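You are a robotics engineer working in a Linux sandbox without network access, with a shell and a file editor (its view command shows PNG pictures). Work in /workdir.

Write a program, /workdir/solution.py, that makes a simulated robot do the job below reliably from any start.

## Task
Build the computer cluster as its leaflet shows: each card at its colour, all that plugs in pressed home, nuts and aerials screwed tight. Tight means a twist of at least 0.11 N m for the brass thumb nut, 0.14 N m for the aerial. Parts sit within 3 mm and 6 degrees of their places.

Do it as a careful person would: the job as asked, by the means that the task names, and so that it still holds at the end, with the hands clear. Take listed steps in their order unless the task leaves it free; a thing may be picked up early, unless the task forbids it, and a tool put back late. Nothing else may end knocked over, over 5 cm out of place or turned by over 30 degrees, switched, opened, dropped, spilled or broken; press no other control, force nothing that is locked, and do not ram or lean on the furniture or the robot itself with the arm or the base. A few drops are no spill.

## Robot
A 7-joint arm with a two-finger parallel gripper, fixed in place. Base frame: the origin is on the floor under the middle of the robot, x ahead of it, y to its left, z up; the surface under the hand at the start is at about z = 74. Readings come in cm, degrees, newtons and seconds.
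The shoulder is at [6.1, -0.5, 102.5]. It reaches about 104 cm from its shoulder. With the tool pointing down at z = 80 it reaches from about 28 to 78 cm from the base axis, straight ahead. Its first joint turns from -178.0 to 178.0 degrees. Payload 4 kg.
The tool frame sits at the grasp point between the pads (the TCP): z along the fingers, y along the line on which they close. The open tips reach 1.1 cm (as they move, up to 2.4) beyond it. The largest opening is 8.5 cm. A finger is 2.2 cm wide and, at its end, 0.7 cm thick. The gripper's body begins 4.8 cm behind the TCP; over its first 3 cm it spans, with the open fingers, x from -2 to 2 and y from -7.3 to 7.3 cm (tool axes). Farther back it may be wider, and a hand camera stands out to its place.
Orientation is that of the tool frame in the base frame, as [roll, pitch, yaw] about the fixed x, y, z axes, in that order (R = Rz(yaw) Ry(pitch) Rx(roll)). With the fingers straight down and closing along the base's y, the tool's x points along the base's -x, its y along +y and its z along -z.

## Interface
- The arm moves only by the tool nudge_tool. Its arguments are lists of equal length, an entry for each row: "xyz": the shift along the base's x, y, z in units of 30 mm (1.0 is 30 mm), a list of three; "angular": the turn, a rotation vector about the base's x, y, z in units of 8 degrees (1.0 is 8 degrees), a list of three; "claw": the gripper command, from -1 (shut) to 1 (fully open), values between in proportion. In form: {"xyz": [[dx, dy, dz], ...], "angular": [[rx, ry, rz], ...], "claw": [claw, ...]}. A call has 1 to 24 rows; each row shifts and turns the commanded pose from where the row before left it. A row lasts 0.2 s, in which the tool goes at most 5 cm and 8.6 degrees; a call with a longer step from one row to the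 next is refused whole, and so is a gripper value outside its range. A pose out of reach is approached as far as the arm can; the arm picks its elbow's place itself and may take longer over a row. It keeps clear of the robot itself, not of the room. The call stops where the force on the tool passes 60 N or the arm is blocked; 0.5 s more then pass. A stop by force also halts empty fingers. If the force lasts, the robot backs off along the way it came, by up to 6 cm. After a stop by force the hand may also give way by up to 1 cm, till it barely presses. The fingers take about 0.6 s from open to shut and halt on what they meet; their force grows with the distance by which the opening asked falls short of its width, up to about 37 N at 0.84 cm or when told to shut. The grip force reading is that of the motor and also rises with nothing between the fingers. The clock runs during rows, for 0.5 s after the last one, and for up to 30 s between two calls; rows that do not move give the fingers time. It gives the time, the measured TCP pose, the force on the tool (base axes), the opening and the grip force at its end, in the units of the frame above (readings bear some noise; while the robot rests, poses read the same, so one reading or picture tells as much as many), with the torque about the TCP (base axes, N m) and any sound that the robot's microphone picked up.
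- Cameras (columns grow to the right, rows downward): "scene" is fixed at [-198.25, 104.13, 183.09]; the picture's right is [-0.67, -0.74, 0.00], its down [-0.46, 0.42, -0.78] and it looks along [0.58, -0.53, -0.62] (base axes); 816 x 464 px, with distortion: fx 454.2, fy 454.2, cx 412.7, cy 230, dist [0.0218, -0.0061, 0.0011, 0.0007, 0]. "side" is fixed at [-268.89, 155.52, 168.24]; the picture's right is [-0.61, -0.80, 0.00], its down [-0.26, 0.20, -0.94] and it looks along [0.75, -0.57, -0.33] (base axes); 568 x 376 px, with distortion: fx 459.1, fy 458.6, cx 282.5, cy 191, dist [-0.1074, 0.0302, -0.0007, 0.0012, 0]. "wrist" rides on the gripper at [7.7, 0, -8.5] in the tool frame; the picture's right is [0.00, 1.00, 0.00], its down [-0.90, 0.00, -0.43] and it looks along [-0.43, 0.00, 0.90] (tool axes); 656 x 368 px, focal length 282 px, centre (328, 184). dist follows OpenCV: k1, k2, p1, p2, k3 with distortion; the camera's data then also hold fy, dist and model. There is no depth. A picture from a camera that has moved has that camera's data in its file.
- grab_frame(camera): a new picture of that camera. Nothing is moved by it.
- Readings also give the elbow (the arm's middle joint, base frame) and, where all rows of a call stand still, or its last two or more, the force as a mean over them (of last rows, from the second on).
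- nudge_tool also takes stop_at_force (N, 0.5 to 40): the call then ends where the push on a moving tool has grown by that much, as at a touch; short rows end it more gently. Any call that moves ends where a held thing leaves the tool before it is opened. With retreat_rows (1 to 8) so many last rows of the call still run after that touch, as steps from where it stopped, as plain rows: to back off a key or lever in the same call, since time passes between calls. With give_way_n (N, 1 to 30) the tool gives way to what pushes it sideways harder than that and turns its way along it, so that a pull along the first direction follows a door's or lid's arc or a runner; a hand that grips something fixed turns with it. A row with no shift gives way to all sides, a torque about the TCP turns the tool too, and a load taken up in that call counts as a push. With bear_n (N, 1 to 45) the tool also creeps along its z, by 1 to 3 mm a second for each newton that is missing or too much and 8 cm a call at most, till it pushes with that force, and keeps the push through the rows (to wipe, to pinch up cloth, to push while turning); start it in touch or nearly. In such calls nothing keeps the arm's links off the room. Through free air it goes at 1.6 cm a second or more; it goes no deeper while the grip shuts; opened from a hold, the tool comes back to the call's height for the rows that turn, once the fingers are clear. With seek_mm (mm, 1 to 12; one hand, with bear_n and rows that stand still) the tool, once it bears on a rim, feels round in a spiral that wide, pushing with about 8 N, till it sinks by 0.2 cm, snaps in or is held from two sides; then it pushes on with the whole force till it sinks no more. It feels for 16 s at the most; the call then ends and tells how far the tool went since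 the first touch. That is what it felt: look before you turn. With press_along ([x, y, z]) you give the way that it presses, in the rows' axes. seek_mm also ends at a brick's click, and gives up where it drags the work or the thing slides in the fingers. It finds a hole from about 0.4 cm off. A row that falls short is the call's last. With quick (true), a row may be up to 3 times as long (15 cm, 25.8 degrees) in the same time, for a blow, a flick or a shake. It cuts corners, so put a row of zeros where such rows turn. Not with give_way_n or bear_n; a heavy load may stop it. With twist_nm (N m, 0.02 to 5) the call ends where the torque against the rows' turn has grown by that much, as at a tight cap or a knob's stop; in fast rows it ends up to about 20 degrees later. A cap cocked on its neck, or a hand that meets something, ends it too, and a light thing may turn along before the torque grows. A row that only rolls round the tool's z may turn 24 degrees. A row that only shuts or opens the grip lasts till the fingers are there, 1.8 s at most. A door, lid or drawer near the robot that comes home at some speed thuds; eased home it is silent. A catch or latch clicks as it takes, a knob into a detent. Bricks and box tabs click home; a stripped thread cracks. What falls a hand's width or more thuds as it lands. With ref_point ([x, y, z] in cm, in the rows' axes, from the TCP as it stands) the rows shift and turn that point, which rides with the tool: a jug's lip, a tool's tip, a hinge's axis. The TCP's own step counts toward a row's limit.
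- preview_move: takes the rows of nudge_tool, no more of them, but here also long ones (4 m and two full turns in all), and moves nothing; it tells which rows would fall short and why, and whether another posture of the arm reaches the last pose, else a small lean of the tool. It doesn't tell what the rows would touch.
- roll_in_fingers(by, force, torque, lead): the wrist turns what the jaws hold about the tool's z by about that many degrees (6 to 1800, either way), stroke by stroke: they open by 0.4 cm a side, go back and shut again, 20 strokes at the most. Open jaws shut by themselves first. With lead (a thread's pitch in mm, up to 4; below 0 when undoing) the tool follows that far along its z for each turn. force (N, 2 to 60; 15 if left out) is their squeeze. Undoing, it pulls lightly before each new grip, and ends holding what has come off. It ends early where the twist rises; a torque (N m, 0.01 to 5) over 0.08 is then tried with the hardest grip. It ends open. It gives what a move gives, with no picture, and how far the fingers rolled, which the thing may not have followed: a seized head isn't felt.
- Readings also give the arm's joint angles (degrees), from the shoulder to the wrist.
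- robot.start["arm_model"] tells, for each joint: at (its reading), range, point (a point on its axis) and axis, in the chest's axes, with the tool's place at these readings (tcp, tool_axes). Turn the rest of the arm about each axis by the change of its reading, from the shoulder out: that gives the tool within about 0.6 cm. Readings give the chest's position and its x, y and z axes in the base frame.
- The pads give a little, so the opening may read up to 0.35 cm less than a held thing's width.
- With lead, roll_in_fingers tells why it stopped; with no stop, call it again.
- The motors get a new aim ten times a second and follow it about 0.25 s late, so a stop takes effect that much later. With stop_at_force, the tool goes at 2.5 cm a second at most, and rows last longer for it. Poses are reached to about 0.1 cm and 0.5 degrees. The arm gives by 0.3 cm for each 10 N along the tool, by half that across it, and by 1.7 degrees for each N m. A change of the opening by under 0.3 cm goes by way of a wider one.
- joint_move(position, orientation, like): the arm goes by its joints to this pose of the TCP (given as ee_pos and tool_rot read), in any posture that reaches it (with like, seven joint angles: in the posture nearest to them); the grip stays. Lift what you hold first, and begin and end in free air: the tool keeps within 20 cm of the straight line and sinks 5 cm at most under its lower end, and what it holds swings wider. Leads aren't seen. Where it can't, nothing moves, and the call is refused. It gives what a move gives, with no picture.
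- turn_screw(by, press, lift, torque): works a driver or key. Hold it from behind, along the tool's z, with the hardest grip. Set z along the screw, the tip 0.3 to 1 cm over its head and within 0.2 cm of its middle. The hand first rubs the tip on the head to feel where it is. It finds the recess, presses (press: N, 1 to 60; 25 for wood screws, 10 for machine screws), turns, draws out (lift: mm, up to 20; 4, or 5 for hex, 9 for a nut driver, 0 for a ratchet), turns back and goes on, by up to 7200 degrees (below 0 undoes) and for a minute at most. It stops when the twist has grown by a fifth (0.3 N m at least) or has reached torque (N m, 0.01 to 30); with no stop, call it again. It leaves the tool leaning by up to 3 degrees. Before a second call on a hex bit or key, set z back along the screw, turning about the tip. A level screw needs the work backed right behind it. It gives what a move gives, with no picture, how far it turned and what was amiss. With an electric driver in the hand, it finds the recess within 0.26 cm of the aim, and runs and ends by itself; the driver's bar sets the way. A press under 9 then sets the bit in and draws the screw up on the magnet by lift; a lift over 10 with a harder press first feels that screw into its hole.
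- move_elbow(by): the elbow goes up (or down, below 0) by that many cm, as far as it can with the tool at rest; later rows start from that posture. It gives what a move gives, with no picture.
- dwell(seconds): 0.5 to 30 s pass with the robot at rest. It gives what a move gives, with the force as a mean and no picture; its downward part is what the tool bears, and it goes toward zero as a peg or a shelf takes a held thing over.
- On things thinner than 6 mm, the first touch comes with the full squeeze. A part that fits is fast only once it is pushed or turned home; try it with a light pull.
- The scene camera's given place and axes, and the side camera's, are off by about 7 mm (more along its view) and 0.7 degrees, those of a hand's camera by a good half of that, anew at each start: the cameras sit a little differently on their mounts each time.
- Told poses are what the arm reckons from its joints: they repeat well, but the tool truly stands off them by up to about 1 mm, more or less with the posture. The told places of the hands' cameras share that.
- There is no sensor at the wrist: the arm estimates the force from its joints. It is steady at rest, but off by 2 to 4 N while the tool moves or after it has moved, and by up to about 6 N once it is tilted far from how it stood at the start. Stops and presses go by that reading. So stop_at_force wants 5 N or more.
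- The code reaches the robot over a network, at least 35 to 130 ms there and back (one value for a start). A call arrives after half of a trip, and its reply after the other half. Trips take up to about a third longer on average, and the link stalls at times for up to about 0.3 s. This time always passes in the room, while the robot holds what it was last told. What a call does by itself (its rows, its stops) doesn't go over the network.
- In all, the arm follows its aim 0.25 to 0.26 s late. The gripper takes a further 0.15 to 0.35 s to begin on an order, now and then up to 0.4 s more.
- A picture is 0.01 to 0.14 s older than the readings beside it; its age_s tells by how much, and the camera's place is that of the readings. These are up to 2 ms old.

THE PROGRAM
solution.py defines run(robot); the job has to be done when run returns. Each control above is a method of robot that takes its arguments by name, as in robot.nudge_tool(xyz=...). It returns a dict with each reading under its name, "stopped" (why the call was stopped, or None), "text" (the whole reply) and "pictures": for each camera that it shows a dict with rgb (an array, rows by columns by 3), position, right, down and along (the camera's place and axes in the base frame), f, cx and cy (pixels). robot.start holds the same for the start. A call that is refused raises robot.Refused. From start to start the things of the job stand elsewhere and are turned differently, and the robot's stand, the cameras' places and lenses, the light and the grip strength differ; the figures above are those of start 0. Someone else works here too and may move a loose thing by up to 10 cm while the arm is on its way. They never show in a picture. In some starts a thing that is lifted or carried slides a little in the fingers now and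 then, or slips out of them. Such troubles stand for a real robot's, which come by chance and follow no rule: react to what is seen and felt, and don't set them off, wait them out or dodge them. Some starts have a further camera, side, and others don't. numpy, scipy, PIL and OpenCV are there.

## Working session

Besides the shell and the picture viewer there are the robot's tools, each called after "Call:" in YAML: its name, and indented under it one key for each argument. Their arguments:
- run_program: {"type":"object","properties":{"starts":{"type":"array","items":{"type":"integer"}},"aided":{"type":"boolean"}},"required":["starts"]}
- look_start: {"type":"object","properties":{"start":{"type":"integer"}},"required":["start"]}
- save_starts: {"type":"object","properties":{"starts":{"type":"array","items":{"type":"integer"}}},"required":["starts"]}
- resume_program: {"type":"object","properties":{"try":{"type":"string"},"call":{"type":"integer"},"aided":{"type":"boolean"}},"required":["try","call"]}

Start 0 reads:
time_s: 0.0
ee_pos: [34.29, 15.43, 113.12]
tool_rot: [180.0, 0.0, -179.9]
contact_force: [0.0, 0.0, 0.0]
moment: [0.0, 0.0, 0.0]
grip_width: 8.52
grip_force: 0.0
joint angles: [14.7, 1.5, -14.1, 89.4, 0.4, 89.2, 151.3]
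elbow: [7.1, -0.3, 144.48]
chest position: [0.0, 0.01, 102.47]
chest axes: [[1.0, 0.0, 0.0], [0.0, 1.0, 0.0], [0.0, 0.0, 1.0]]
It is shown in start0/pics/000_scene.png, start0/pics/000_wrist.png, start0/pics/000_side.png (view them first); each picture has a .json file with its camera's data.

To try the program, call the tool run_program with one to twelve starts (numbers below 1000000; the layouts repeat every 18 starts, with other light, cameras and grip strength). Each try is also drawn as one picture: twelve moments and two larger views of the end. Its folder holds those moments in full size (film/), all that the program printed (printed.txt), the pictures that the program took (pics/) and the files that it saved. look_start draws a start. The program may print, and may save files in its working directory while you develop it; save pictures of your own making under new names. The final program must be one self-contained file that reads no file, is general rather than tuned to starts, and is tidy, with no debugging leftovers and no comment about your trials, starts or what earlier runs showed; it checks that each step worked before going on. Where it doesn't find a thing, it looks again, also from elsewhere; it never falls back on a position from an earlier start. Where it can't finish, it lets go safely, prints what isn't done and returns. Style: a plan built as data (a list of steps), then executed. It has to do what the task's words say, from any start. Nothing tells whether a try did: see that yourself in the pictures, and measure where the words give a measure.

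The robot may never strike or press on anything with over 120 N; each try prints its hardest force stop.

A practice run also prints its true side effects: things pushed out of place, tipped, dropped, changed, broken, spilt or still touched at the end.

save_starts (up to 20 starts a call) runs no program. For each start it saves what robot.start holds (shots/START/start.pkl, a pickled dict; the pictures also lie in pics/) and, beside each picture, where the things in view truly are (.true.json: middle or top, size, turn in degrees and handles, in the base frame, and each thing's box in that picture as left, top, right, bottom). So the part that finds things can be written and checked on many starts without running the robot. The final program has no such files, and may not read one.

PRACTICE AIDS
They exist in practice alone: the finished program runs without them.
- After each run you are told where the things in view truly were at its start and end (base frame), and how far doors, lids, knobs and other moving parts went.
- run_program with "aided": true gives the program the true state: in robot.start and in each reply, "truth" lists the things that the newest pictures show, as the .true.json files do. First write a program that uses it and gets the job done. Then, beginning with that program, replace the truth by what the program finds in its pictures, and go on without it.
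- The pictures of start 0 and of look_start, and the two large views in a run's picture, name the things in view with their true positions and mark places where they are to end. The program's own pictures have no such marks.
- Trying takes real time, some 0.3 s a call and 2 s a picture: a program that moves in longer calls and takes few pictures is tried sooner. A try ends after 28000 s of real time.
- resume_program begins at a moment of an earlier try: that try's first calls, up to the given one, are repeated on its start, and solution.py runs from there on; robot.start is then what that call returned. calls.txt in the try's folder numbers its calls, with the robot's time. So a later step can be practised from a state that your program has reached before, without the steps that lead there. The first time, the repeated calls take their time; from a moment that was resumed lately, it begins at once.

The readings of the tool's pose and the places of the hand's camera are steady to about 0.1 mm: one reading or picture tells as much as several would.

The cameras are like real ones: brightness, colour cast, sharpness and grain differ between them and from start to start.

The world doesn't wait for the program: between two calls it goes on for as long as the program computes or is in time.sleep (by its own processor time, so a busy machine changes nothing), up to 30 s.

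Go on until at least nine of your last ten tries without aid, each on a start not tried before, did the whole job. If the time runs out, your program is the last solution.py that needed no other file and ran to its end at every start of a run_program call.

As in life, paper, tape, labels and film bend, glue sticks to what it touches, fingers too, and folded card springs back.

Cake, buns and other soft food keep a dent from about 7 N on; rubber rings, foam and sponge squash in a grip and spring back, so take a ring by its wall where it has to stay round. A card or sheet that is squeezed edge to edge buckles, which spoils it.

```bash
cd /workdir; ls -laR . | head -50; for f in start0/pics/*.json; do echo $f; cat $f; echo; done; nproc; free -g; python3 --version
```

```text
.:
total 16
drwxr-xr-x  4 agent agent 4096 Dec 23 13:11 .
drwxr-xr-x 22 root  root  4096 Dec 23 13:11 ..
drwxr-xr-x  2 agent agent 4096 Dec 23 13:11 pics
drwxr-xr-x  3 agent agent 4096 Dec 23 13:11 start0

./pics:
total 8
drwxr-xr-x 2 agent agent 4096 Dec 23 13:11 .
drwxr-xr-x 4 agent agent 4096 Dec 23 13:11 ..

./start0:
total 12
drwxr-xr-x 3 agent agent 4096 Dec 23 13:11 .
drwxr-xr-x 4 agent agent 4096 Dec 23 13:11 ..
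drwxr-xr-x 2 agent agent 4096 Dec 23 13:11 pics

./start0/pics:
total 1276
drwxr-xr-x 2 agent agent   4096 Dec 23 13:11 .
drwxr-xr-x 3 agent agent   4096 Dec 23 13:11 ..
-rw-r--r-- 1 agent agent    276 Jan  1  1970 000_scene.json
-rw-r--r-- 1 agent agent 520667 Jan  1  1970 000_scene.png
-rw-r--r-- 1 agent agent    278 Jan  1  1970 000_side.json
-rw-r--r-- 1 agent agent 347842 Jan  1  1970 000_side.png
-rw-r--r-- 1 agent agent    194 Jan  1  1970 000_wrist.json
-rw-r--r-- 1 agent agent 413325 Jan  1  1970 000_wrist.png
start0/pics/000_scene.json
{"position": [-198.25, 104.13, 183.09], "right": [-0.6711, -0.7413, 0.0], "down": [-0.4617, 0.4179, -0.7824], "along": [0.58, -0.5251, -0.6227], "f": 454.2, "cx": 412.7, "cy": 230.0, "fy": 454.2, "dist": [0.0218, -0.0061, 0.0011, 0.0007, 0], "model": "radial", "age_s": 0.088}
start0/pics/000_side.json
{"position": [-268.89, 155.52, 168.24], "right": [-0.6055, -0.7958, 0.0], "down": [-0.2605, 0.1982, -0.9449], "along": [0.752, -0.5722, -0.3273], "f": 459.1, "cx": 282.5, "cy": 191.0, "fy": 458.6, "dist": [-0.1074, 0.0302, -0.0007, 0.0012, 0], "model": "radial", "age_s": 0.084}
start0/pics/000_wrist.json
{"position": [26.69, 15.35, 121.6], "right": [-0.0022, 1.0, -0.0015], "down": [0.9031, 0.0027, 0.4294], "along": [0.4294, -0.0004, -0.9031], "f": 282.2, "cx": 328.0, "cy": 184.0, "age_s": 0.082}
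2
               total        used        free      shared  buff/cache   available
Mem:               3           0           3           0           0           3
Swap:              0           0           0
Python 3.13.15
```

View /workdir/start0/pics/000_scene.png

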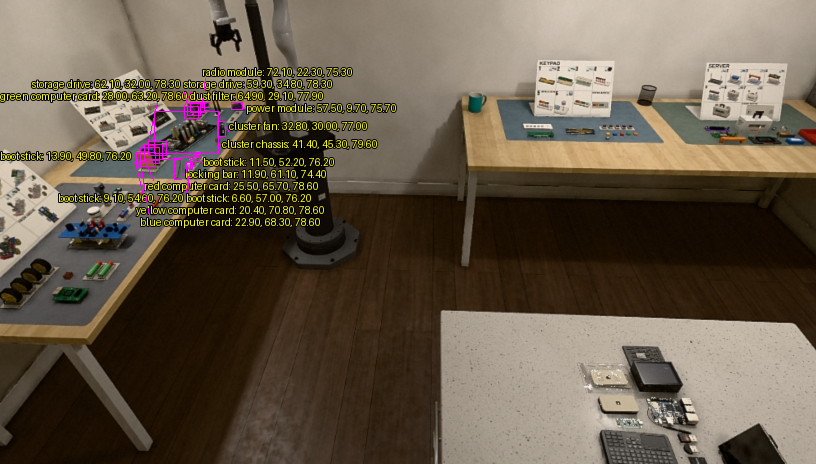

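View /workdir/start0/pics/000_wrist.png

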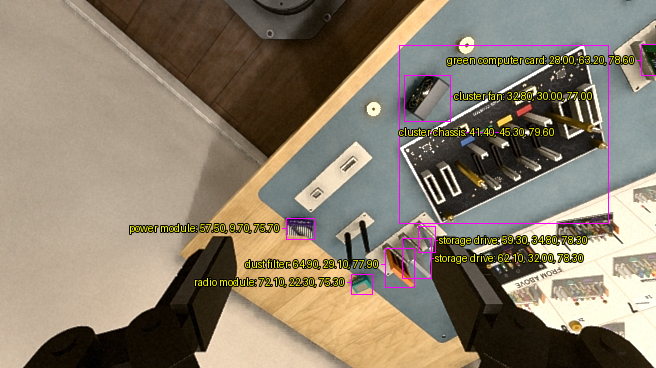

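View /workdir/start0/pics/000_side.png

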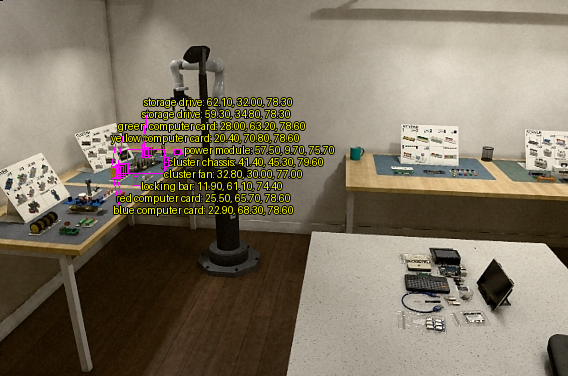

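Call:
save_starts:
  starts: [0,1,2,3,4,5,6,7,8,9,10,11,12,13,14,15,16,17]

```text
shots/0: start.pkl, pics/000_scene.true.json, pics/000_wrist.true.json, pics/000_side.true.json
shots/1: start.pkl, pics/000_scene.true.json, pics/000_wrist.true.json, pics/000_side.true.json
shots/2: start.pkl, pics/000_scene.true.json, pics/000_wrist.true.json, pics/000_side.true.json
shots/3: start.pkl, pics/000_scene.true.json, pics/000_wrist.true.json, pics/000_side.true.json
shots/4: start.pkl, pics/000_scene.true.json, pics/000_wrist.true.json, pics/000_side.true.json
shots/5: start.pkl, pics/000_scene.true.json, pics/000_wrist.true.json, pics/000_side.true.json
shots/6: start.pkl, pics/000_scene.true.json, pics/000_wrist.true.json, pics/000_side.true.json
shots/7: start.pkl, pics/000_scene.true.json, pics/000_wrist.true.json, pics/000_side.true.json
shots/8: start.pkl, pics/000_scene.true.json, pics/000_wrist.true.json, pics/000_side.true.json
shots/9: start.pkl, pics/000_scene.true.json, pics/000_wrist.true.json, pics/000_side.true.json
shots/10: start.pkl, pics/000_scene.true.json, pics/000_wrist.true.json, pics/000_side.true.json
shots/11: start.pkl, pics/000_scene.true.json, pics/000_wrist.true.json, pics/000_side.true.json
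shots/12: start.pkl, pics/000_scene.true.json, pics/000_wrist.true.json, pics/000_side.true.json
shots/13: start.pkl, pics/000_scene.true.json, pics/000_wrist.true.json, pics/000_side.true.json
shots/14: start.pkl, pics/000_scene.true.json, pics/000_wrist.true.json, pics/000_side.true.json
shots/15: start.pkl, pics/000_scene.true.json, pics/000_wrist.true.json, pics/000_side.true.json
shots/16: start.pkl, pics/000_scene.true.json, pics/000_wrist.true.json, pics/000_side.true.json
shots/17: start.pkl, pics/000_scene.true.json, pics/000_wrist.true.json, pics/000_side.true.json
```

```bash
cd /workdir; ls -R shots/0; cat shots/0/pics/000_wrist.true.json; echo; cat shots/0/pics/000_scene.true.json; echo; python3 -c "
import pickle
d=pickle.load(open('shots/0/start.pkl','rb'))
for k,v in d.items():
    if k=='pictures':
        for c,p in v.items(): print(c,{a:(b if a!='rgb' else b.shape) for a,b in p.items()})
    else: print(k,v)
"; pip list 2>/dev/null
```

```text
shots/0:
pics
start.pkl

shots/0/pics:
000_scene.json
000_scene.png
000_scene.true.json
000_side.json
000_side.png
000_side.true.json
000_wrist.json
000_wrist.png
000_wrist.true.json
{"time_s": 0.0, "things": [{"name": "cluster chassis", "centre": [41.4, 45.3, 79.6], "size": [30.4, 18.4, 11.2], "yaw": -58.0, "tilt": 0, "foot_top_z": [74.0, 85.2], "box": [399, 45, 608, 223]}, {"name": "dust filter", "centre": [64.9, 29.1, 77.9], "size": [0.8, 6.0, 7.0], "yaw": -45.0, "tilt": 0, "foot_top_z": [74.4, 81.4], "box": [385, 248, 414, 287]}, {"name": "cluster fan", "centre": [32.8, 30.0, 77.0], "size": [2.0, 6.0, 6.0], "yaw": -121.0, "tilt": 0, "foot_top_z": [74.0, 80.0], "box": [404, 75, 450, 121]}, {"name": "locking bar", "centre": [11.9, 61.1, 74.4], "size": [17.4, 1.5, 0.8], "yaw": 155.0, "tilt": 0, "foot_top_z": [74.0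, 74.8]}, {"name": "red computer card", "centre": [25.5, 65.7, 78.6], "size": [1.7, 6.4, 8.3], "yaw": -45.0, "tilt": 3, "foot_top_z": [74.4, 82.8]}, {"name": "boot stick", "centre": [6.6, 57.0, 76.2], "size": [0.8, 1.6, 3.4], "yaw": -45.0, "tilt": 0, "foot_top_z": [74.5, 77.9]}, {"name": "yellow computer card", "centre": [20.4, 70.8, 78.6], "size": [1.7, 6.4, 8.3], "yaw": -45.0, "tilt": 3, "foot_top_z": [74.4, 82.8]}, {"name": "boot stick", "centre": [9.1, 54.6, 76.2], "size": [0.8, 1.6, 3.4], "yaw": -45.0, "tilt": 0, "foot_top_z": [74.5, 77.9]}, {"name": "green computer card", "centre": [28.0, 63.2, 78.6], "size": [1.7, 6.4, 8.3], "yaw": -45.0, "tilt": 3, "foot_top_z": [74.4, 82.8], "box": [641, 44, 656, 75]}, {"name": "boot stick", "centre": [11.5, 52.2, 76.2], "size": [0.8, 1.6, 3.4], "yaw": -45.0, "tilt": 0, "foot_top_z": [74.5, 77.9]}, {"name": "blue computer card", "centre": [22.9, 68.3, 78.6], "size": [1.7, 6.4, 8.3], "yaw": -45.0, "tilt": 3, "foot_top_z": [74.4, 82.8]}, {"name": "boot stick", "centre": [13.9, 49.8, 76.2], "size": [0.8, 1.6, 3.4], "yaw": -45.0, "tilt": 0, "foot_top_z": [74.5, 77.9]}, {"name": "storage drive", "centre": [59.3, 34.8, 78.3], "size": [0.8, 5.4, 7.8], "yaw": -45.0, "tilt": 0, "foot_top_z": [74.4, 82.2], "box": [418, 226, 435, 252]}, {"name": "storage drive", "centre": [62.1, 32.0, 78.3], "size": [0.8, 5.4, 7.8], "yaw": -45.0, "tilt": 0, "foot_top_z": [74.4, 82.2], "box": [402, 238, 431, 278]}, {"name": "power module", "centre": [57.5, 9.7, 75.7], "size": [5.2, 2.6, 3.4], "yaw": 84.0, "tilt": 0, "foot_top_z": [74.0, 77.3], "box": [286, 218, 314, 239]}, {"name": "radio module", "centre": [72.1, 22.3, 75.3], "size": [3.8, 2.4, 2.6], "yaw": 122.0, "tilt": 0, "foot_top_z": [74.0, 76.5], "box": [351, 274, 372, 294]}]}
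{"time_s": 0.0, "things": [{"name": "cluster chassis", "centre": [41.4, 45.3, 79.6], "size": [30.4, 18.4, 11.2], "yaw": -58.0, "tilt": 0, "foot_top_z": [74.0, 85.2], "box": [154, 111, 218, 153]}, {"name": "dust filter", "centre": [64.9, 29.1, 77.9], "size": [0.8, 6.0, 7.0], "yaw": -45.0, "tilt": 0, "foot_top_z": [74.4, 81.4], "box": [190, 102, 204, 112]}, {"name": "cluster fan", "centre": [32.8, 30.0, 77.0], "size": [2.0, 6.0, 6.0], "yaw": -121.0, "tilt": 0, "foot_top_z": [74.0, 80.0], "box": [217, 121, 225, 136]}, {"name": "locking bar", "centre": [11.9, 61.1, 74.4], "size": [17.4, 1.5, 0.8], "yaw": 155.0, "tilt": 0, "foot_top_z": [74.0, 74.8], "box": [174, 159, 181, 179]}, {"name": "red computer card", "centre": [25.5, 65.7, 78.6], "size": [1.7, 6.4, 8.3], "yaw": -45.0, "tilt": 3, "foot_top_z": [74.4, 82.8], "box": [144, 144, 162, 159]}, {"name": "boot stick", "centre": [6.6, 57.0, 76.2], "size": [0.8, 1.6, 3.4], "yaw": -45.0, "tilt": 0, "foot_top_z": [74.5, 77.9], "box": [186, 162, 192, 168]}, {"name": "yellow computer card", "centre": [20.4, 70.8, 78.6], "size": [1.7, 6.4, 8.3], "yaw": -45.0, "tilt": 3, "foot_top_z": [74.4, 82.8], "box": [136, 152, 155, 166]}, {"name": "boot stick", "centre": [9.1, 54.6, 76.2], "size": [0.8, 1.6, 3.4], "yaw": -45.0, "tilt": 0, "foot_top_z": [74.5, 77.9], "box": [190, 159, 195, 165]}, {"name": "green computer card", "centre": [28.0, 63.2, 78.6], "size": [1.7, 6.4, 8.3], "yaw": -45.0, "tilt": 3, "foot_top_z": [74.4, 82.8], "box": [148, 141, 166, 155]}, {"name": "boot stick", "centre": [11.5, 52.2, 76.2], "size": [0.8, 1.6, 3.4], "yaw": -45.0, "tilt": 0, "foot_top_z": [74.5, 77.9], "box": [193, 155, 199, 161]}, {"name": "blue computer card", "centre": [22.9, 68.3, 78.6], "size": [1.7, 6.4, 8.3], "yaw": -45.0, "tilt": 3, "foot_top_z": [74.4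, 82.8], "box": [140, 147, 159, 163]}, {"name": "boot stick", "centre": [13.9, 49.8, 76.2], "size": [0.8, 1.6, 3.4], "yaw": -45.0, "tilt": 0, "foot_top_z": [74.5, 77.9], "box": [196, 152, 201, 157]}, {"name": "storage drive", "centre": [59.3, 34.8, 78.3], "size": [0.8, 5.4, 7.8], "yaw": -45.0, "tilt": 0, "foot_top_z": [74.4, 82.2], "box": [184, 106, 198, 118]}, {"name": "storage drive", "centre": [62.1, 32.0, 78.3], "size": [0.8, 5.4, 7.8], "yaw": -45.0, "tilt": 0, "foot_top_z": [74.4, 82.2], "box": [187, 103, 200, 115]}, {"name": "power module", "centre": [57.5, 9.7, 75.7], "size": [5.2, 2.6, 3.4], "yaw": 84.0, "tilt": 0, "foot_top_z": [74.0, 77.3], "box": [231, 102, 242, 109]}, {"name": "radio module", "centre": [72.1, 22.3, 75.3], "size": [3.8, 2.4, 2.6], "yaw": 122.0, "tilt": 0, "foot_top_z": [74.0, 76.5], "box": [202, 102, 209, 107]}]}
stopped None
text time_s: 0.0
ee_pos: [34.29, 15.43, 113.12]
tool_rot: [180.0, 0.0, -179.9]
contact_force: [0.0, 0.0, 0.0]
moment: [0.0, 0.0, 0.0]
grip_width: 8.52
grip_force: 0.0
joint angles: [14.7, 1.5, -14.1, 89.4, 0.4, 89.2, 151.3]
elbow: [7.1, -0.3, 144.48]
chest position: [0.0, 0.01, 102.47]
chest axes: [[1.0, 0.0, 0.0], [0.0, 1.0, 0.0], [0.0, 0.0, 1.0]]
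time_s 0.0
ee_pos [34.29, 15.43, 113.12]
tool_rot [180.0, 0.0, -179.9]
contact_force [0.0, 0.0, 0.0]
moment [0.0, 0.0, 0.0]
grip_width 8.52
grip_force 0.0
joint angles [14.7, 1.5, -14.1, 89.4, 0.4, 89.2, 151.3]
elbow [7.1, -0.3, 144.48]
chest position [0.0, 0.01, 102.47]
chest axes [[1.0, 0.0, 0.0], [0.0, 1.0, 0.0], [0.0, 0.0, 1.0]]
scene {'position': array([-198.25,  104.13,  183.09]), 'right': array([-0.6711, -0.7413,  0.    ]), 'down': array([-0.4617,  0.4179, -0.7824]), 'along': array([ 0.58  , -0.5251, -0.6227]), 'f': 454.2, 'cx': 412.7, 'cy': 230.0, 'fy': 454.2, 'dist': array([ 0.0218, -0.0061,  0.0011,  0.0007,  0.    ]), 'model': 'radial', 'age_s': 0.088, 'rgb': (464, 816, 3)}
wrist {'position': array([ 26.69,  15.35, 121.6 ]), 'right': array([-0.0022,  1.    , -0.0015]), 'down': array([0.9031, 0.0027, 0.4294]), 'along': array([ 4.294e-01, -4.000e-04, -9.031e-01]), 'f': 282.2, 'cx': 328.0, 'cy': 184.0, 'age_s': 0.082, 'rgb': (368, 656, 3)}
side {'position': array([-268.89,  155.52,  168.24]), 'right': array([-0.6055, -0.7958,  0.    ]), 'down': array([-0.2605,  0.1982, -0.9449]), 'along': array([ 0.752 , -0.5722, -0.3273]), 'f': 459.1, 'cx': 282.5, 'cy': 191.0, 'fy': 458.6, 'dist': array([-0.1074,  0.0302, -0.0007,  0.0012,  0.    ]), 'model': 'radial', 'age_s': 0.084, 'rgb': (376, 568, 3)}
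arm_model {'at': [14.65, 1.54, -14.12, 89.37, 0.36, 89.15, 151.28], 'range': [[-175.0, 175.0], [-126.0, 126.0], [-175.0, 175.0], [2.0, 145.0], [-175.0, 175.0], [-117.0, 117.0], [-175.0, 175.0]], 'point': [[6.0, 0.0, -12.84], [6.14, -0.52, 0.0], [6.84, -0.99, 21.03], [7.08, -0.29, 42.07], [25.04, 10.3, 41.76], [34.32, 15.41, 41.6], [34.3, 15.43, 24.85]], 'axis': [[0.0, 0.0, 1.0], [-0.253, 0.9675, 0.0], [-0.026, -0.0068, -0.9996], [-0.4813, 0.8765, 0.0065], [-0.8764, -0.4813, 0.015], [-0.4814, 0.8765, 0.0002], [0.0003, -0.0001, 1.0]], 'slides': [False, False, False, False, False, False, False], 'tcp': [34.3, 15.43, 10.65], 'tool_axes': [[-1.0, -0.001, 0.0003], [-0.001, 1.0, 0.0001], [-0.0003, 0.0001, -1.0]]}
```

```bash
cd /workdir; python3 -c "
import cv2, scipy, numpy, PIL; print(cv2.__version__, scipy.__version__, numpy.__version__, PIL.__version__)
import importlib
for m in ['matplotlib','sklearn','torch','numba','skimage']:
    try: importlib.import_module(m); print(m,'ok')
    except Exception as e: print(m,'no')
"; which gcc g++ cc; python3 -c "
import pickle,json
for s in range(18):
    d=pickle.load(open(f'shots/{s}/start.pkl','rb'))
    print('==',s,d['ee_pos'],d['tool_rot'],d['joint angles'],d['chest position'],list(d['pictures']), d['pictures']['scene']['position'])
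    T={}
    for c in ['scene','wrist','side']:
        for t in json.load(open(f'shots/{s}/pics/000_{c}.true.json'))['things']:
            T[(t['name'],tuple(t['centre']))]=t
    for k,t in sorted(T.items()):
        if s<4 or 'chassis' in k[0]: print('   ',{a:b for a,b in t.items() if a!='box'})
"
```

```text
4.12.0 1.16.1 2.3.5 12.3.0
matplotlib no
sklearn no
torch no
numba no
skimage no
== 0 [34.29, 15.43, 113.12] [180.0, 0.0, -179.9] [14.7, 1.5, -14.1, 89.4, 0.4, 89.2, 151.3] [0.0, 0.01, 102.47] ['scene', 'wrist', 'side'] [-198.25  104.13  183.09]
    {'name': 'blue computer card', 'centre': [22.9, 68.3, 78.6], 'size': [1.7, 6.4, 8.3], 'yaw': -45.0, 'tilt': 3, 'foot_top_z': [74.4, 82.8]}
    {'name': 'boot stick', 'centre': [6.6, 57.0, 76.2], 'size': [0.8, 1.6, 3.4], 'yaw': -45.0, 'tilt': 0, 'foot_top_z': [74.5, 77.9]}
    {'name': 'boot stick', 'centre': [9.1, 54.6, 76.2], 'size': [0.8, 1.6, 3.4], 'yaw': -45.0, 'tilt': 0, 'foot_top_z': [74.5, 77.9]}
    {'name': 'boot stick', 'centre': [11.5, 52.2, 76.2], 'size': [0.8, 1.6, 3.4], 'yaw': -45.0, 'tilt': 0, 'foot_top_z': [74.5, 77.9]}
    {'name': 'boot stick', 'centre': [13.9, 49.8, 76.2], 'size': [0.8, 1.6, 3.4], 'yaw': -45.0, 'tilt': 0, 'foot_top_z': [74.5, 77.9]}
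    {'name': 'cluster chassis', 'centre': [41.4, 45.3, 79.6], 'size': [30.4, 18.4, 11.2], 'yaw': -58.0, 'tilt': 0, 'foot_top_z': [74.0, 85.2]}
    {'name': 'cluster fan', 'centre': [32.8, 30.0, 77.0], 'size': [2.0, 6.0, 6.0], 'yaw': -121.0, 'tilt': 0, 'foot_top_z': [74.0, 80.0]}
    {'name': 'dust filter', 'centre': [64.9, 29.1, 77.9], 'size': [0.8, 6.0, 7.0], 'yaw': -45.0, 'tilt': 0, 'foot_top_z': [74.4, 81.4]}
    {'name': 'green computer card', 'centre': [28.0, 63.2, 78.6], 'size': [1.7, 6.4, 8.3], 'yaw': -45.0, 'tilt': 3, 'foot_top_z': [74.4, 82.8]}
    {'name': 'locking bar', 'centre': [11.9, 61.1, 74.4], 'size': [17.4, 1.5, 0.8], 'yaw': 155.0, 'tilt': 0, 'foot_top_z': [74.0, 74.8]}
    {'name': 'power module', 'centre': [57.5, 9.7, 75.7], 'size': [5.2, 2.6, 3.4], 'yaw': 84.0, 'tilt': 0, 'foot_top_z': [74.0, 77.3]}
    {'name': 'radio module', 'centre': [72.1, 22.3, 75.3], 'size': [3.8, 2.4, 2.6], 'yaw': 122.0, 'tilt': 0, 'foot_top_z': [74.0, 76.5]}
    {'name': 'red computer card', 'centre': [25.5, 65.7, 78.6], 'size': [1.7, 6.4, 8.3], 'yaw': -45.0, 'tilt': 3, 'foot_top_z': [74.4, 82.8]}
    {'name': 'storage drive', 'centre': [59.3, 34.8, 78.3], 'size': [0.8, 5.4, 7.8], 'yaw': -45.0, 'tilt': 0, 'foot_top_z': [74.4, 82.2]}
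    {'name': 'storage drive', 'centre': [62.1, 32.0, 78.3], 'size': [0.8, 5.4, 7.8], 'yaw': -45.0, 'tilt': 0, 'foot_top_z': [74.4, 82.2]}
    {'name': 'yellow computer card', 'centre': [20.4, 70.8, 78.6], 'size': [1.7, 6.4, 8.3], 'yaw': -45.0, 'tilt': 3, 'foot_top_z': [74.4, 82.8]}
== 1 [42.36, 17.83, 109.25] [180.0, 0.0, -180.0] [-3.5, 16.7, -40.4, 82.3, 10.8, 84.9, 143.3] [-0.02, 0.01, 102.48] ['scene', 'wrist', 'side'] [-283.29   22.2   188.89]
    {'name': 'aerial', 'centre': [71.4, 14.8, 78.9], 'size': [1.3, 1.3, 9.0], 'yaw': -45.0, 'tilt': 0, 'foot_top_z': [74.4, 83.4]}
    {'name': 'aerial', 'centre': [74.2, 12.0, 78.9], 'size': [1.3, 1.3, 9.0], 'yaw': -45.0, 'tilt': 0, 'foot_top_z': [74.4, 83.4]}
    {'name': 'blue computer card', 'centre': [37.1, 61.2, 78.6], 'size': [1.7, 6.4, 8.3], 'yaw': -45.0, 'tilt': 3, 'foot_top_z': [74.4, 82.8]}
    {'name': 'brass thumb nut', 'centre': [31.6, 54.7, 74.6], 'size': [2.1, 2.2, 1.3], 'yaw': -129.0, 'tilt': 0, 'foot_top_z': [74.0, 75.3]}
    {'name': 'brass thumb nut', 'centre': [54.3, 7.1, 74.6], 'size': [2.1, 2.2, 1.3], 'yaw': 16.0, 'tilt': 0, 'foot_top_z': [74.0, 75.3]}
    {'name': 'cluster chassis', 'centre': [52.3, 36.8, 79.6], 'size': [30.4, 18.4, 11.2], 'yaw': -45.0, 'tilt': 0, 'foot_top_z': [74.0, 85.2]}
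    {'name': 'cluster fan', 'centre': [63.6, 18.3, 77.0], 'size': [2.0, 6.0, 6.0], 'yaw': -59.0, 'tilt': 0, 'foot_top_z': [74.0, 80.0]}
    {'name': 'dust filter', 'centre': [79.1, 22.1, 77.9], 'size': [0.8, 6.0, 7.0], 'yaw': -45.0, 'tilt': 0, 'foot_top_z': [74.4, 81.4]}
    {'name': 'green computer card', 'centre': [42.2, 56.1, 78.6], 'size': [1.7, 6.4, 8.3], 'yaw': -45.0, 'tilt': 3, 'foot_top_z': [74.4, 82.8]}
    {'name': 'locking bar', 'centre': [37.7, 28.1, 74.4], 'size': [17.4, 1.5, 0.8], 'yaw': -29.0, 'tilt': 0, 'foot_top_z': [74.0, 74.8]}
    {'name': 'power module', 'centre': [44.2, 20.5, 75.7], 'size': [5.2, 2.6, 3.4], 'yaw': 176.0, 'tilt': 0, 'foot_top_z': [74.0, 77.3]}
    {'name': 'radio module', 'centre': [73.1, 5.7, 75.3], 'size': [3.8, 2.4, 2.6], 'yaw': -7.0, 'tilt': 0, 'foot_top_z': [74.0, 76.5]}
    {'name': 'red computer card', 'centre': [39.6, 58.7, 78.6], 'size': [1.7, 6.4, 8.3], 'yaw': -45.0, 'tilt': 3, 'foot_top_z': [74.4, 82.8]}
    {'name': 'storage drive', 'centre': [73.4, 27.7, 78.3], 'size': [0.8, 5.4, 7.8], 'yaw': -45.0, 'tilt': 0, 'foot_top_z': [74.4, 82.2]}
    {'name': 'storage drive', 'centre': [76.2, 24.9, 78.3], 'size': [0.8, 5.4, 7.8], 'yaw': -45.0, 'tilt': 0, 'foot_top_z': [74.4, 82.2]}
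    {'name': 'yellow computer card', 'centre': [34.5, 63.8, 78.6], 'size': [1.7, 6.4, 8.3], 'yaw': -45.0, 'tilt': 3, 'foot_top_z': [74.4, 82.8]}
== 2 [32.23, 28.51, 111.97] [-180.0, 0.0, -180.0] [46.9, 10.0, -0.3, 81.8, 0.1, 88.2, 132.8] [-0.0, 0.01, 102.49] ['scene', 'wrist', 'side'] [-164.06   91.34  217.51]
    {'name': 'blue computer card', 'centre': [33.5, 64.8, 78.6], 'size': [1.7, 6.4, 8.3], 'yaw': -45.0, 'tilt': 3, 'foot_top_z': [74.4, 82.8]}
    {'name': 'boot stick', 'centre': [19.7, 51.1, 76.2], 'size': [0.8, 1.6, 3.4], 'yaw': -45.0, 'tilt': 0, 'foot_top_z': [74.5, 77.9]}
    {'name': 'boot stick', 'centre': [22.1, 48.6, 76.2], 'size': [0.8, 1.6, 3.4], 'yaw': -45.0, 'tilt': 0, 'foot_top_z': [74.5, 77.9]}
    {'name': 'boot stick', 'centre': [24.5, 46.2, 76.2], 'size': [0.8, 1.6, 3.4], 'yaw': -45.0, 'tilt': 0, 'foot_top_z': [74.5, 77.9]}
    {'name': 'brass thumb nut', 'centre': [26.0, 36.5, 74.6], 'size': [2.1, 2.2, 1.3], 'yaw': 175.0, 'tilt': 0, 'foot_top_z': [74.0, 75.3]}
    {'name': 'cluster chassis', 'centre': [48.8, 40.3, 79.6], 'size': [30.4, 18.4, 11.2], 'yaw': -45.0, 'tilt': 0, 'foot_top_z': [74.0, 85.2]}
    {'name': 'cluster fan', 'centre': [72.1, 41.0, 77.0], 'size': [2.0, 6.0, 6.0], 'yaw': -68.0, 'tilt': 0, 'foot_top_z': [74.0, 80.0]}
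    {'name': 'dust filter', 'centre': [75.5, 25.6, 77.9], 'size': [0.8, 6.0, 7.0], 'yaw': -45.0, 'tilt': 0, 'foot_top_z': [74.4, 81.4]}
    {'name': 'green computer card', 'centre': [38.6, 59.7, 78.6], 'size': [1.7, 6.4, 8.3], 'yaw': -45.0, 'tilt': 3, 'foot_top_z': [74.4, 82.8]}
    {'name': 'locking bar', 'centre': [34.9, 35.8, 74.4], 'size': [17.4, 1.5, 0.8], 'yaw': 134.0, 'tilt': 0, 'foot_top_z': [74.0, 74.8]}
    {'name': 'power module', 'centre': [52.7, 11.8, 75.3], 'size': [5.2, 2.6, 3.4], 'yaw': -58.0, 'tilt': 90, 'foot_top_z': [74.0, 76.6]}
    {'name': 'radio module', 'centre': [82.4, 24.0, 75.3], 'size': [3.8, 2.4, 2.6], 'yaw': -177.0, 'tilt': 0, 'foot_top_z': [74.0, 76.5]}
    {'name': 'red computer card', 'centre': [36.1, 62.2, 78.6], 'size': [1.7, 6.4, 8.3], 'yaw': -45.0, 'tilt': 3, 'foot_top_z': [74.4, 82.8]}
    {'name': 'storage drive', 'centre': [69.9, 31.3, 78.3], 'size': [0.8, 5.4, 7.8], 'yaw': -45.0, 'tilt': 0, 'foot_top_z': [74.4, 82.2]}
    {'name': 'storage drive', 'centre': [72.7, 28.4, 78.3], 'size': [0.8, 5.4, 7.8], 'yaw': -45.0, 'tilt': 0, 'foot_top_z': [74.4, 82.2]}
    {'name': 'yellow computer card', 'centre': [31.0, 67.3, 78.6], 'size': [1.7, 6.4, 8.3], 'yaw': -45.0, 'tilt': 3, 'foot_top_z': [74.4, 82.8]}
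== 3 [1.27, 42.04, 110.08] [180.0, 0.0, 180.0] [96.3, 15.0, 0.1, 78.8, 0.0, 86.2, 83.8] [0.02, 0.01, 102.48] ['scene', 'wrist', 'side'] [-234.08   45.65  120.86]
    {'name': 'blue computer card', 'centre': [26.5, 71.8, 78.6], 'size': [1.7, 6.4, 8.3], 'yaw': -45.0, 'tilt': 3, 'foot_top_z': [74.4, 82.8]}
    {'name': 'boot stick', 'centre': [10.2, 60.5, 76.2], 'size': [0.8, 1.6, 3.4], 'yaw': -45.0, 'tilt': 0, 'foot_top_z': [74.5, 77.9]}
    {'name': 'boot stick', 'centre': [12.6, 58.1, 76.2], 'size': [0.8, 1.6, 3.4], 'yaw': -45.0, 'tilt': 0, 'foot_top_z': [74.5, 77.9]}
    {'name': 'boot stick', 'centre': [15.0, 55.7, 76.2], 'size': [0.8, 1.6, 3.4], 'yaw': -45.0, 'tilt': 0, 'foot_top_z': [74.5, 77.9]}
    {'name': 'boot stick', 'centre': [17.4, 53.3, 76.2], 'size': [0.8, 1.6, 3.4], 'yaw': -45.0, 'tilt': 0, 'foot_top_z': [74.5, 77.9]}
    {'name': 'brass thumb nut', 'centre': [36.0, 34.3, 74.6], 'size': [2.1, 2.2, 1.3], 'yaw': 131.0, 'tilt': 0, 'foot_top_z': [74.0, 75.3]}
    {'name': 'cluster chassis', 'centre': [41.7, 47.4, 79.6], 'size': [30.4, 18.4, 11.2], 'yaw': -45.0, 'tilt': 0, 'foot_top_z': [74.0, 85.2]}
    {'name': 'cluster fan', 'centre': [59.0, 21.1, 77.0], 'size': [2.0, 6.0, 6.0], 'yaw': 81.0, 'tilt': 0, 'foot_top_z': [74.0, 80.0]}
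    {'name': 'dust filter', 'centre': [68.4, 32.7, 77.9], 'size': [0.8, 6.0, 7.0], 'yaw': -45.0, 'tilt': 0, 'foot_top_z': [74.4, 81.4]}
    {'name': 'green computer card', 'centre': [31.6, 66.7, 78.6], 'size': [1.7, 6.4, 8.3], 'yaw': -45.0, 'tilt': 3, 'foot_top_z': [74.4, 82.8]}
    {'name': 'locking bar', 'centre': [14.7, 48.8, 74.4], 'size': [17.4, 1.5, 0.8], 'yaw': -33.0, 'tilt': 0, 'foot_top_z': [74.0, 74.8]}
    {'name': 'power module', 'centre': [44.9, 17.6, 75.7], 'size': [5.2, 2.6, 3.4], 'yaw': -125.0, 'tilt': 0, 'foot_top_z': [74.0, 77.3]}
    {'name': 'red computer card', 'centre': [29.0, 69.3, 78.6], 'size': [1.7, 6.4, 8.3], 'yaw': -45.0, 'tilt': 3, 'foot_top_z': [74.4, 82.8]}
    {'name': 'storage drive', 'centre': [62.8, 38.3, 78.3], 'size': [0.8, 5.4, 7.8], 'yaw': -45.0, 'tilt': 0, 'foot_top_z': [74.4, 82.2]}
    {'name': 'storage drive', 'centre': [65.6, 35.5, 78.3], 'size': [0.8, 5.4, 7.8], 'yaw': -45.0, 'tilt': 0, 'foot_top_z': [74.4, 82.2]}
    {'name': 'yellow computer card', 'centre': [23.9, 74.4, 78.6], 'size': [1.7, 6.4, 8.3], 'yaw': -45.0, 'tilt': 3, 'foot_top_z': [74.4, 82.8]}
== 4 [45.67, 5.32, 103.91] [180.0, 0.0, 180.0] [-36.1, 24.9, -64.0, 90.9, 22.8, 78.5, 149.6] [0.01, 0.02, 102.49] ['scene', 'wrist', 'side'] [-156.27   78.05  225.72]
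    {'name': 'cluster chassis', 'centre': [48.8, 33.2, 79.6], 'size': [30.4, 18.4, 11.2], 'yaw': -45.0, 'tilt': 0, 'foot_top_z': [74.0, 85.2]}
== 5 [39.44, 14.16, 108.6] [-180.0, 0.0, -180.0] [-9.1, 9.9, -38.1, 90.4, 6.2, 81.8, 150.5] [0.0, -0.01, 102.49] ['scene', 'wrist', 'side'] [-156.57   79.7   218.61]
    {'name': 'cluster chassis', 'centre': [55.9, 33.2, 79.6], 'size': [30.4, 18.4, 11.2], 'yaw': -45.0, 'tilt': 0, 'foot_top_z': [74.0, 85.2]}
== 6 [17.26, 38.77, 113.42] [-179.9, 0.0, 179.9] [75.5, 12.3, 2.6, 76.3, -0.5, 91.5, 106.8] [-0.0, 0.0, 102.48] ['scene', 'wrist', 'side'] [-218.02   77.03  224.7 ]
    {'name': 'cluster chassis', 'centre': [43.4, 33.7, 79.6], 'size': [30.4, 18.4, 11.2], 'yaw': -25.0, 'tilt': 0, 'foot_top_z': [74.0, 85.2]}
== 7 [37.4, 3.97, 112.6] [-179.9, 0.0, 180.0] [108.2, -21.7, 74.6, 93.1, 21.0, 92.9, 146.3] [-0.02, 0.02, 102.48] ['scene', 'wrist', 'side'] [-221.     84.22  218.48]
    {'name': 'cluster chassis', 'centre': [45.3, 43.8, 79.6], 'size': [30.4, 18.4, 11.2], 'yaw': -45.0, 'tilt': 0, 'foot_top_z': [74.0, 85.2]}
== 8 [18.75, 41.89, 108.42] [-179.9, 0.0, -180.0] [73.3, 17.4, 0.6, 78.6, -0.2, 84.1, 107.3] [0.01, 0.01, 102.48] ['scene', 'wrist', 'side'] [-221.58  107.73  204.06]
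    {'name': 'cluster chassis', 'centre': [38.2, 36.8, 79.6], 'size': [30.4, 18.4, 11.2], 'yaw': -45.0, 'tilt': 0, 'foot_top_z': [74.0, 85.2]}
== 9 [0.46, 45.96, 103.58] [-179.9, 0.0, -180.0] [93.2, 22.1, -5.2, 80.8, 2.0, 77.3, 81.5] [-0.0, 0.01, 102.48] ['scene', 'wrist', 'side'] [-235.11   75.86  128.96]
    {'name': 'cluster chassis', 'centre': [34.6, 40.3, 79.6], 'size': [30.4, 18.4, 11.2], 'yaw': -45.0, 'tilt': 0, 'foot_top_z': [74.0, 85.2]}
== 10 [27.05, 26.12, 111.89] [179.9, 0.0, -180.0] [50.3, 2.9, -0.6, 90.1, 0.0, 86.9, 129.1] [0.01, -0.03, 102.48] ['scene', 'wrist', 'side'] [-219.09   95.32  218.75]
    {'name': 'cluster chassis', 'centre': [42.0, 51.5, 79.6], 'size': [30.4, 18.4, 11.2], 'yaw': -46.0, 'tilt': 0, 'foot_top_z': [74.0, 85.2]}
== 11 [12.71, 40.54, 108.29] [180.0, 0.0, -180.0] [77.5, 13.8, -3.9, 83.8, 1.0, 82.4, 98.6] [0.02, 0.01, 102.49] ['scene', 'wrist', 'side'] [-240.04   52.94  119.91]
    {'name': 'cluster chassis', 'centre': [34.6, 40.3, 79.6], 'size': [30.4, 18.4, 11.2], 'yaw': -45.0, 'tilt': 0, 'foot_top_z': [74.0, 85.2]}
== 12 [2.76, 45.9, 102.89] [-180.0, 0.0, 179.9] [93.0, 21.8, -1.2, 82.4, 0.5, 75.8, 85.6] [-0.02, -0.0, 102.49] ['scene', 'wrist', 'side'] [-68.45 139.31 227.63]
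    {'name': 'cluster chassis', 'centre': [41.7, 33.2, 79.6], 'size': [30.4, 18.4, 11.2], 'yaw': -45.0, 'tilt': 0, 'foot_top_z': [74.0, 85.2]}
== 13 [45.02, 9.37, 111.81] [180.0, 0.0, -180.0] [-31.7, 25.3, -71.8, 78.2, 24.0, 93.1, 143.1] [0.01, 0.01, 102.48] ['scene', 'wrist', 'side'] [-167.91  118.87  193.94]
    {'name': 'cluster chassis', 'centre': [48.8, 40.3, 79.6], 'size': [30.4, 18.4, 11.2], 'yaw': -45.0, 'tilt': 0, 'foot_top_z': [74.0, 85.2]}
== 14 [42.16, 18.31, 111.68] [180.0, -0.1, -180.0] [-1.3, 16.2, -38.8, 78.1, 10.0, 89.2, 143.5] [-0.02, 0.01, 102.48] ['scene', 'wrist', 'side'] [-35.46 152.86 215.63]
    {'name': 'cluster chassis', 'centre': [41.7, 33.2, 79.6], 'size': [30.4, 18.4, 11.2], 'yaw': -45.0, 'tilt': 0, 'foot_top_z': [74.0, 85.2]}
== 15 [7.55, 41.9, 104.03] [-180.0, 0.0, 180.0] [87.5, 15.9, -0.3, 88.8, 0.1, 75.3, 92.3] [0.0, -0.01, 102.47] ['scene', 'wrist', 'side'] [-15.39 138.79 225.05]
    {'name': 'cluster chassis', 'centre': [45.3, 36.8, 79.6], 'size': [30.4, 18.4, 11.2], 'yaw': -45.0, 'tilt': 0, 'foot_top_z': [74.0, 85.2]}
== 16 [43.66, 14.42, 110.49] [179.9, -0.1, 179.9] [-19.1, 20.8, -58.5, 80.2, 17.5, 88.6, 141.8] [-0.01, -0.0, 102.48] ['scene', 'wrist', 'side'] [-123.26  134.21  222.64]
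    {'name': 'cluster chassis', 'centre': [45.3, 43.8, 79.6], 'size': [30.4, 18.4, 11.2], 'yaw': -45.0, 'tilt': 0, 'foot_top_z': [74.0, 85.2]}
== 17 [18.62, 42.06, 105.46] [-180.0, 0.0, -180.0] [72.8, 18.1, -0.4, 83.1, 0.1, 78.8, 106.8] [0.01, -0.0, 102.47] ['scene', 'wrist', 'side'] [-301.48   52.41  174.28]
    {'name': 'cluster chassis', 'centre': [38.2, 43.8, 79.6], 'size': [30.4, 18.4, 11.2], 'yaw': -45.0, 'tilt': 0, 'foot_top_z': [74.0, 85.2]}which: no gcc in (/usr/local/sbin:/usr/local/bin:/usr/sbin:/usr/bin:/sbin:/bin)
which: no g++ in (/usr/local/sbin:/usr/local/bin:/usr/sbin:/usr/bin:/sbin:/bin)
which: no cc in (/usr/local/sbin:/usr/local/bin:/usr/sbin:/usr/bin:/sbin:/bin)
```

```bash
cd /workdir; mkdir -p v; python3 -c "
import pickle,json,cv2,numpy as np
ims=[pickle.load(open(f'shots/{s}/start.pkl','rb'))['pictures']['wrist']['rgb'][:,:,::-1] for s in range(18)]
for k in range(2):
    cv2.imwrite(f'v/w{k}.png',np.vstack([np.hstack(ims[k*9+r*3:k*9+r*3+3]) for r in range(3)]))
"
```

```text
(no output)
```

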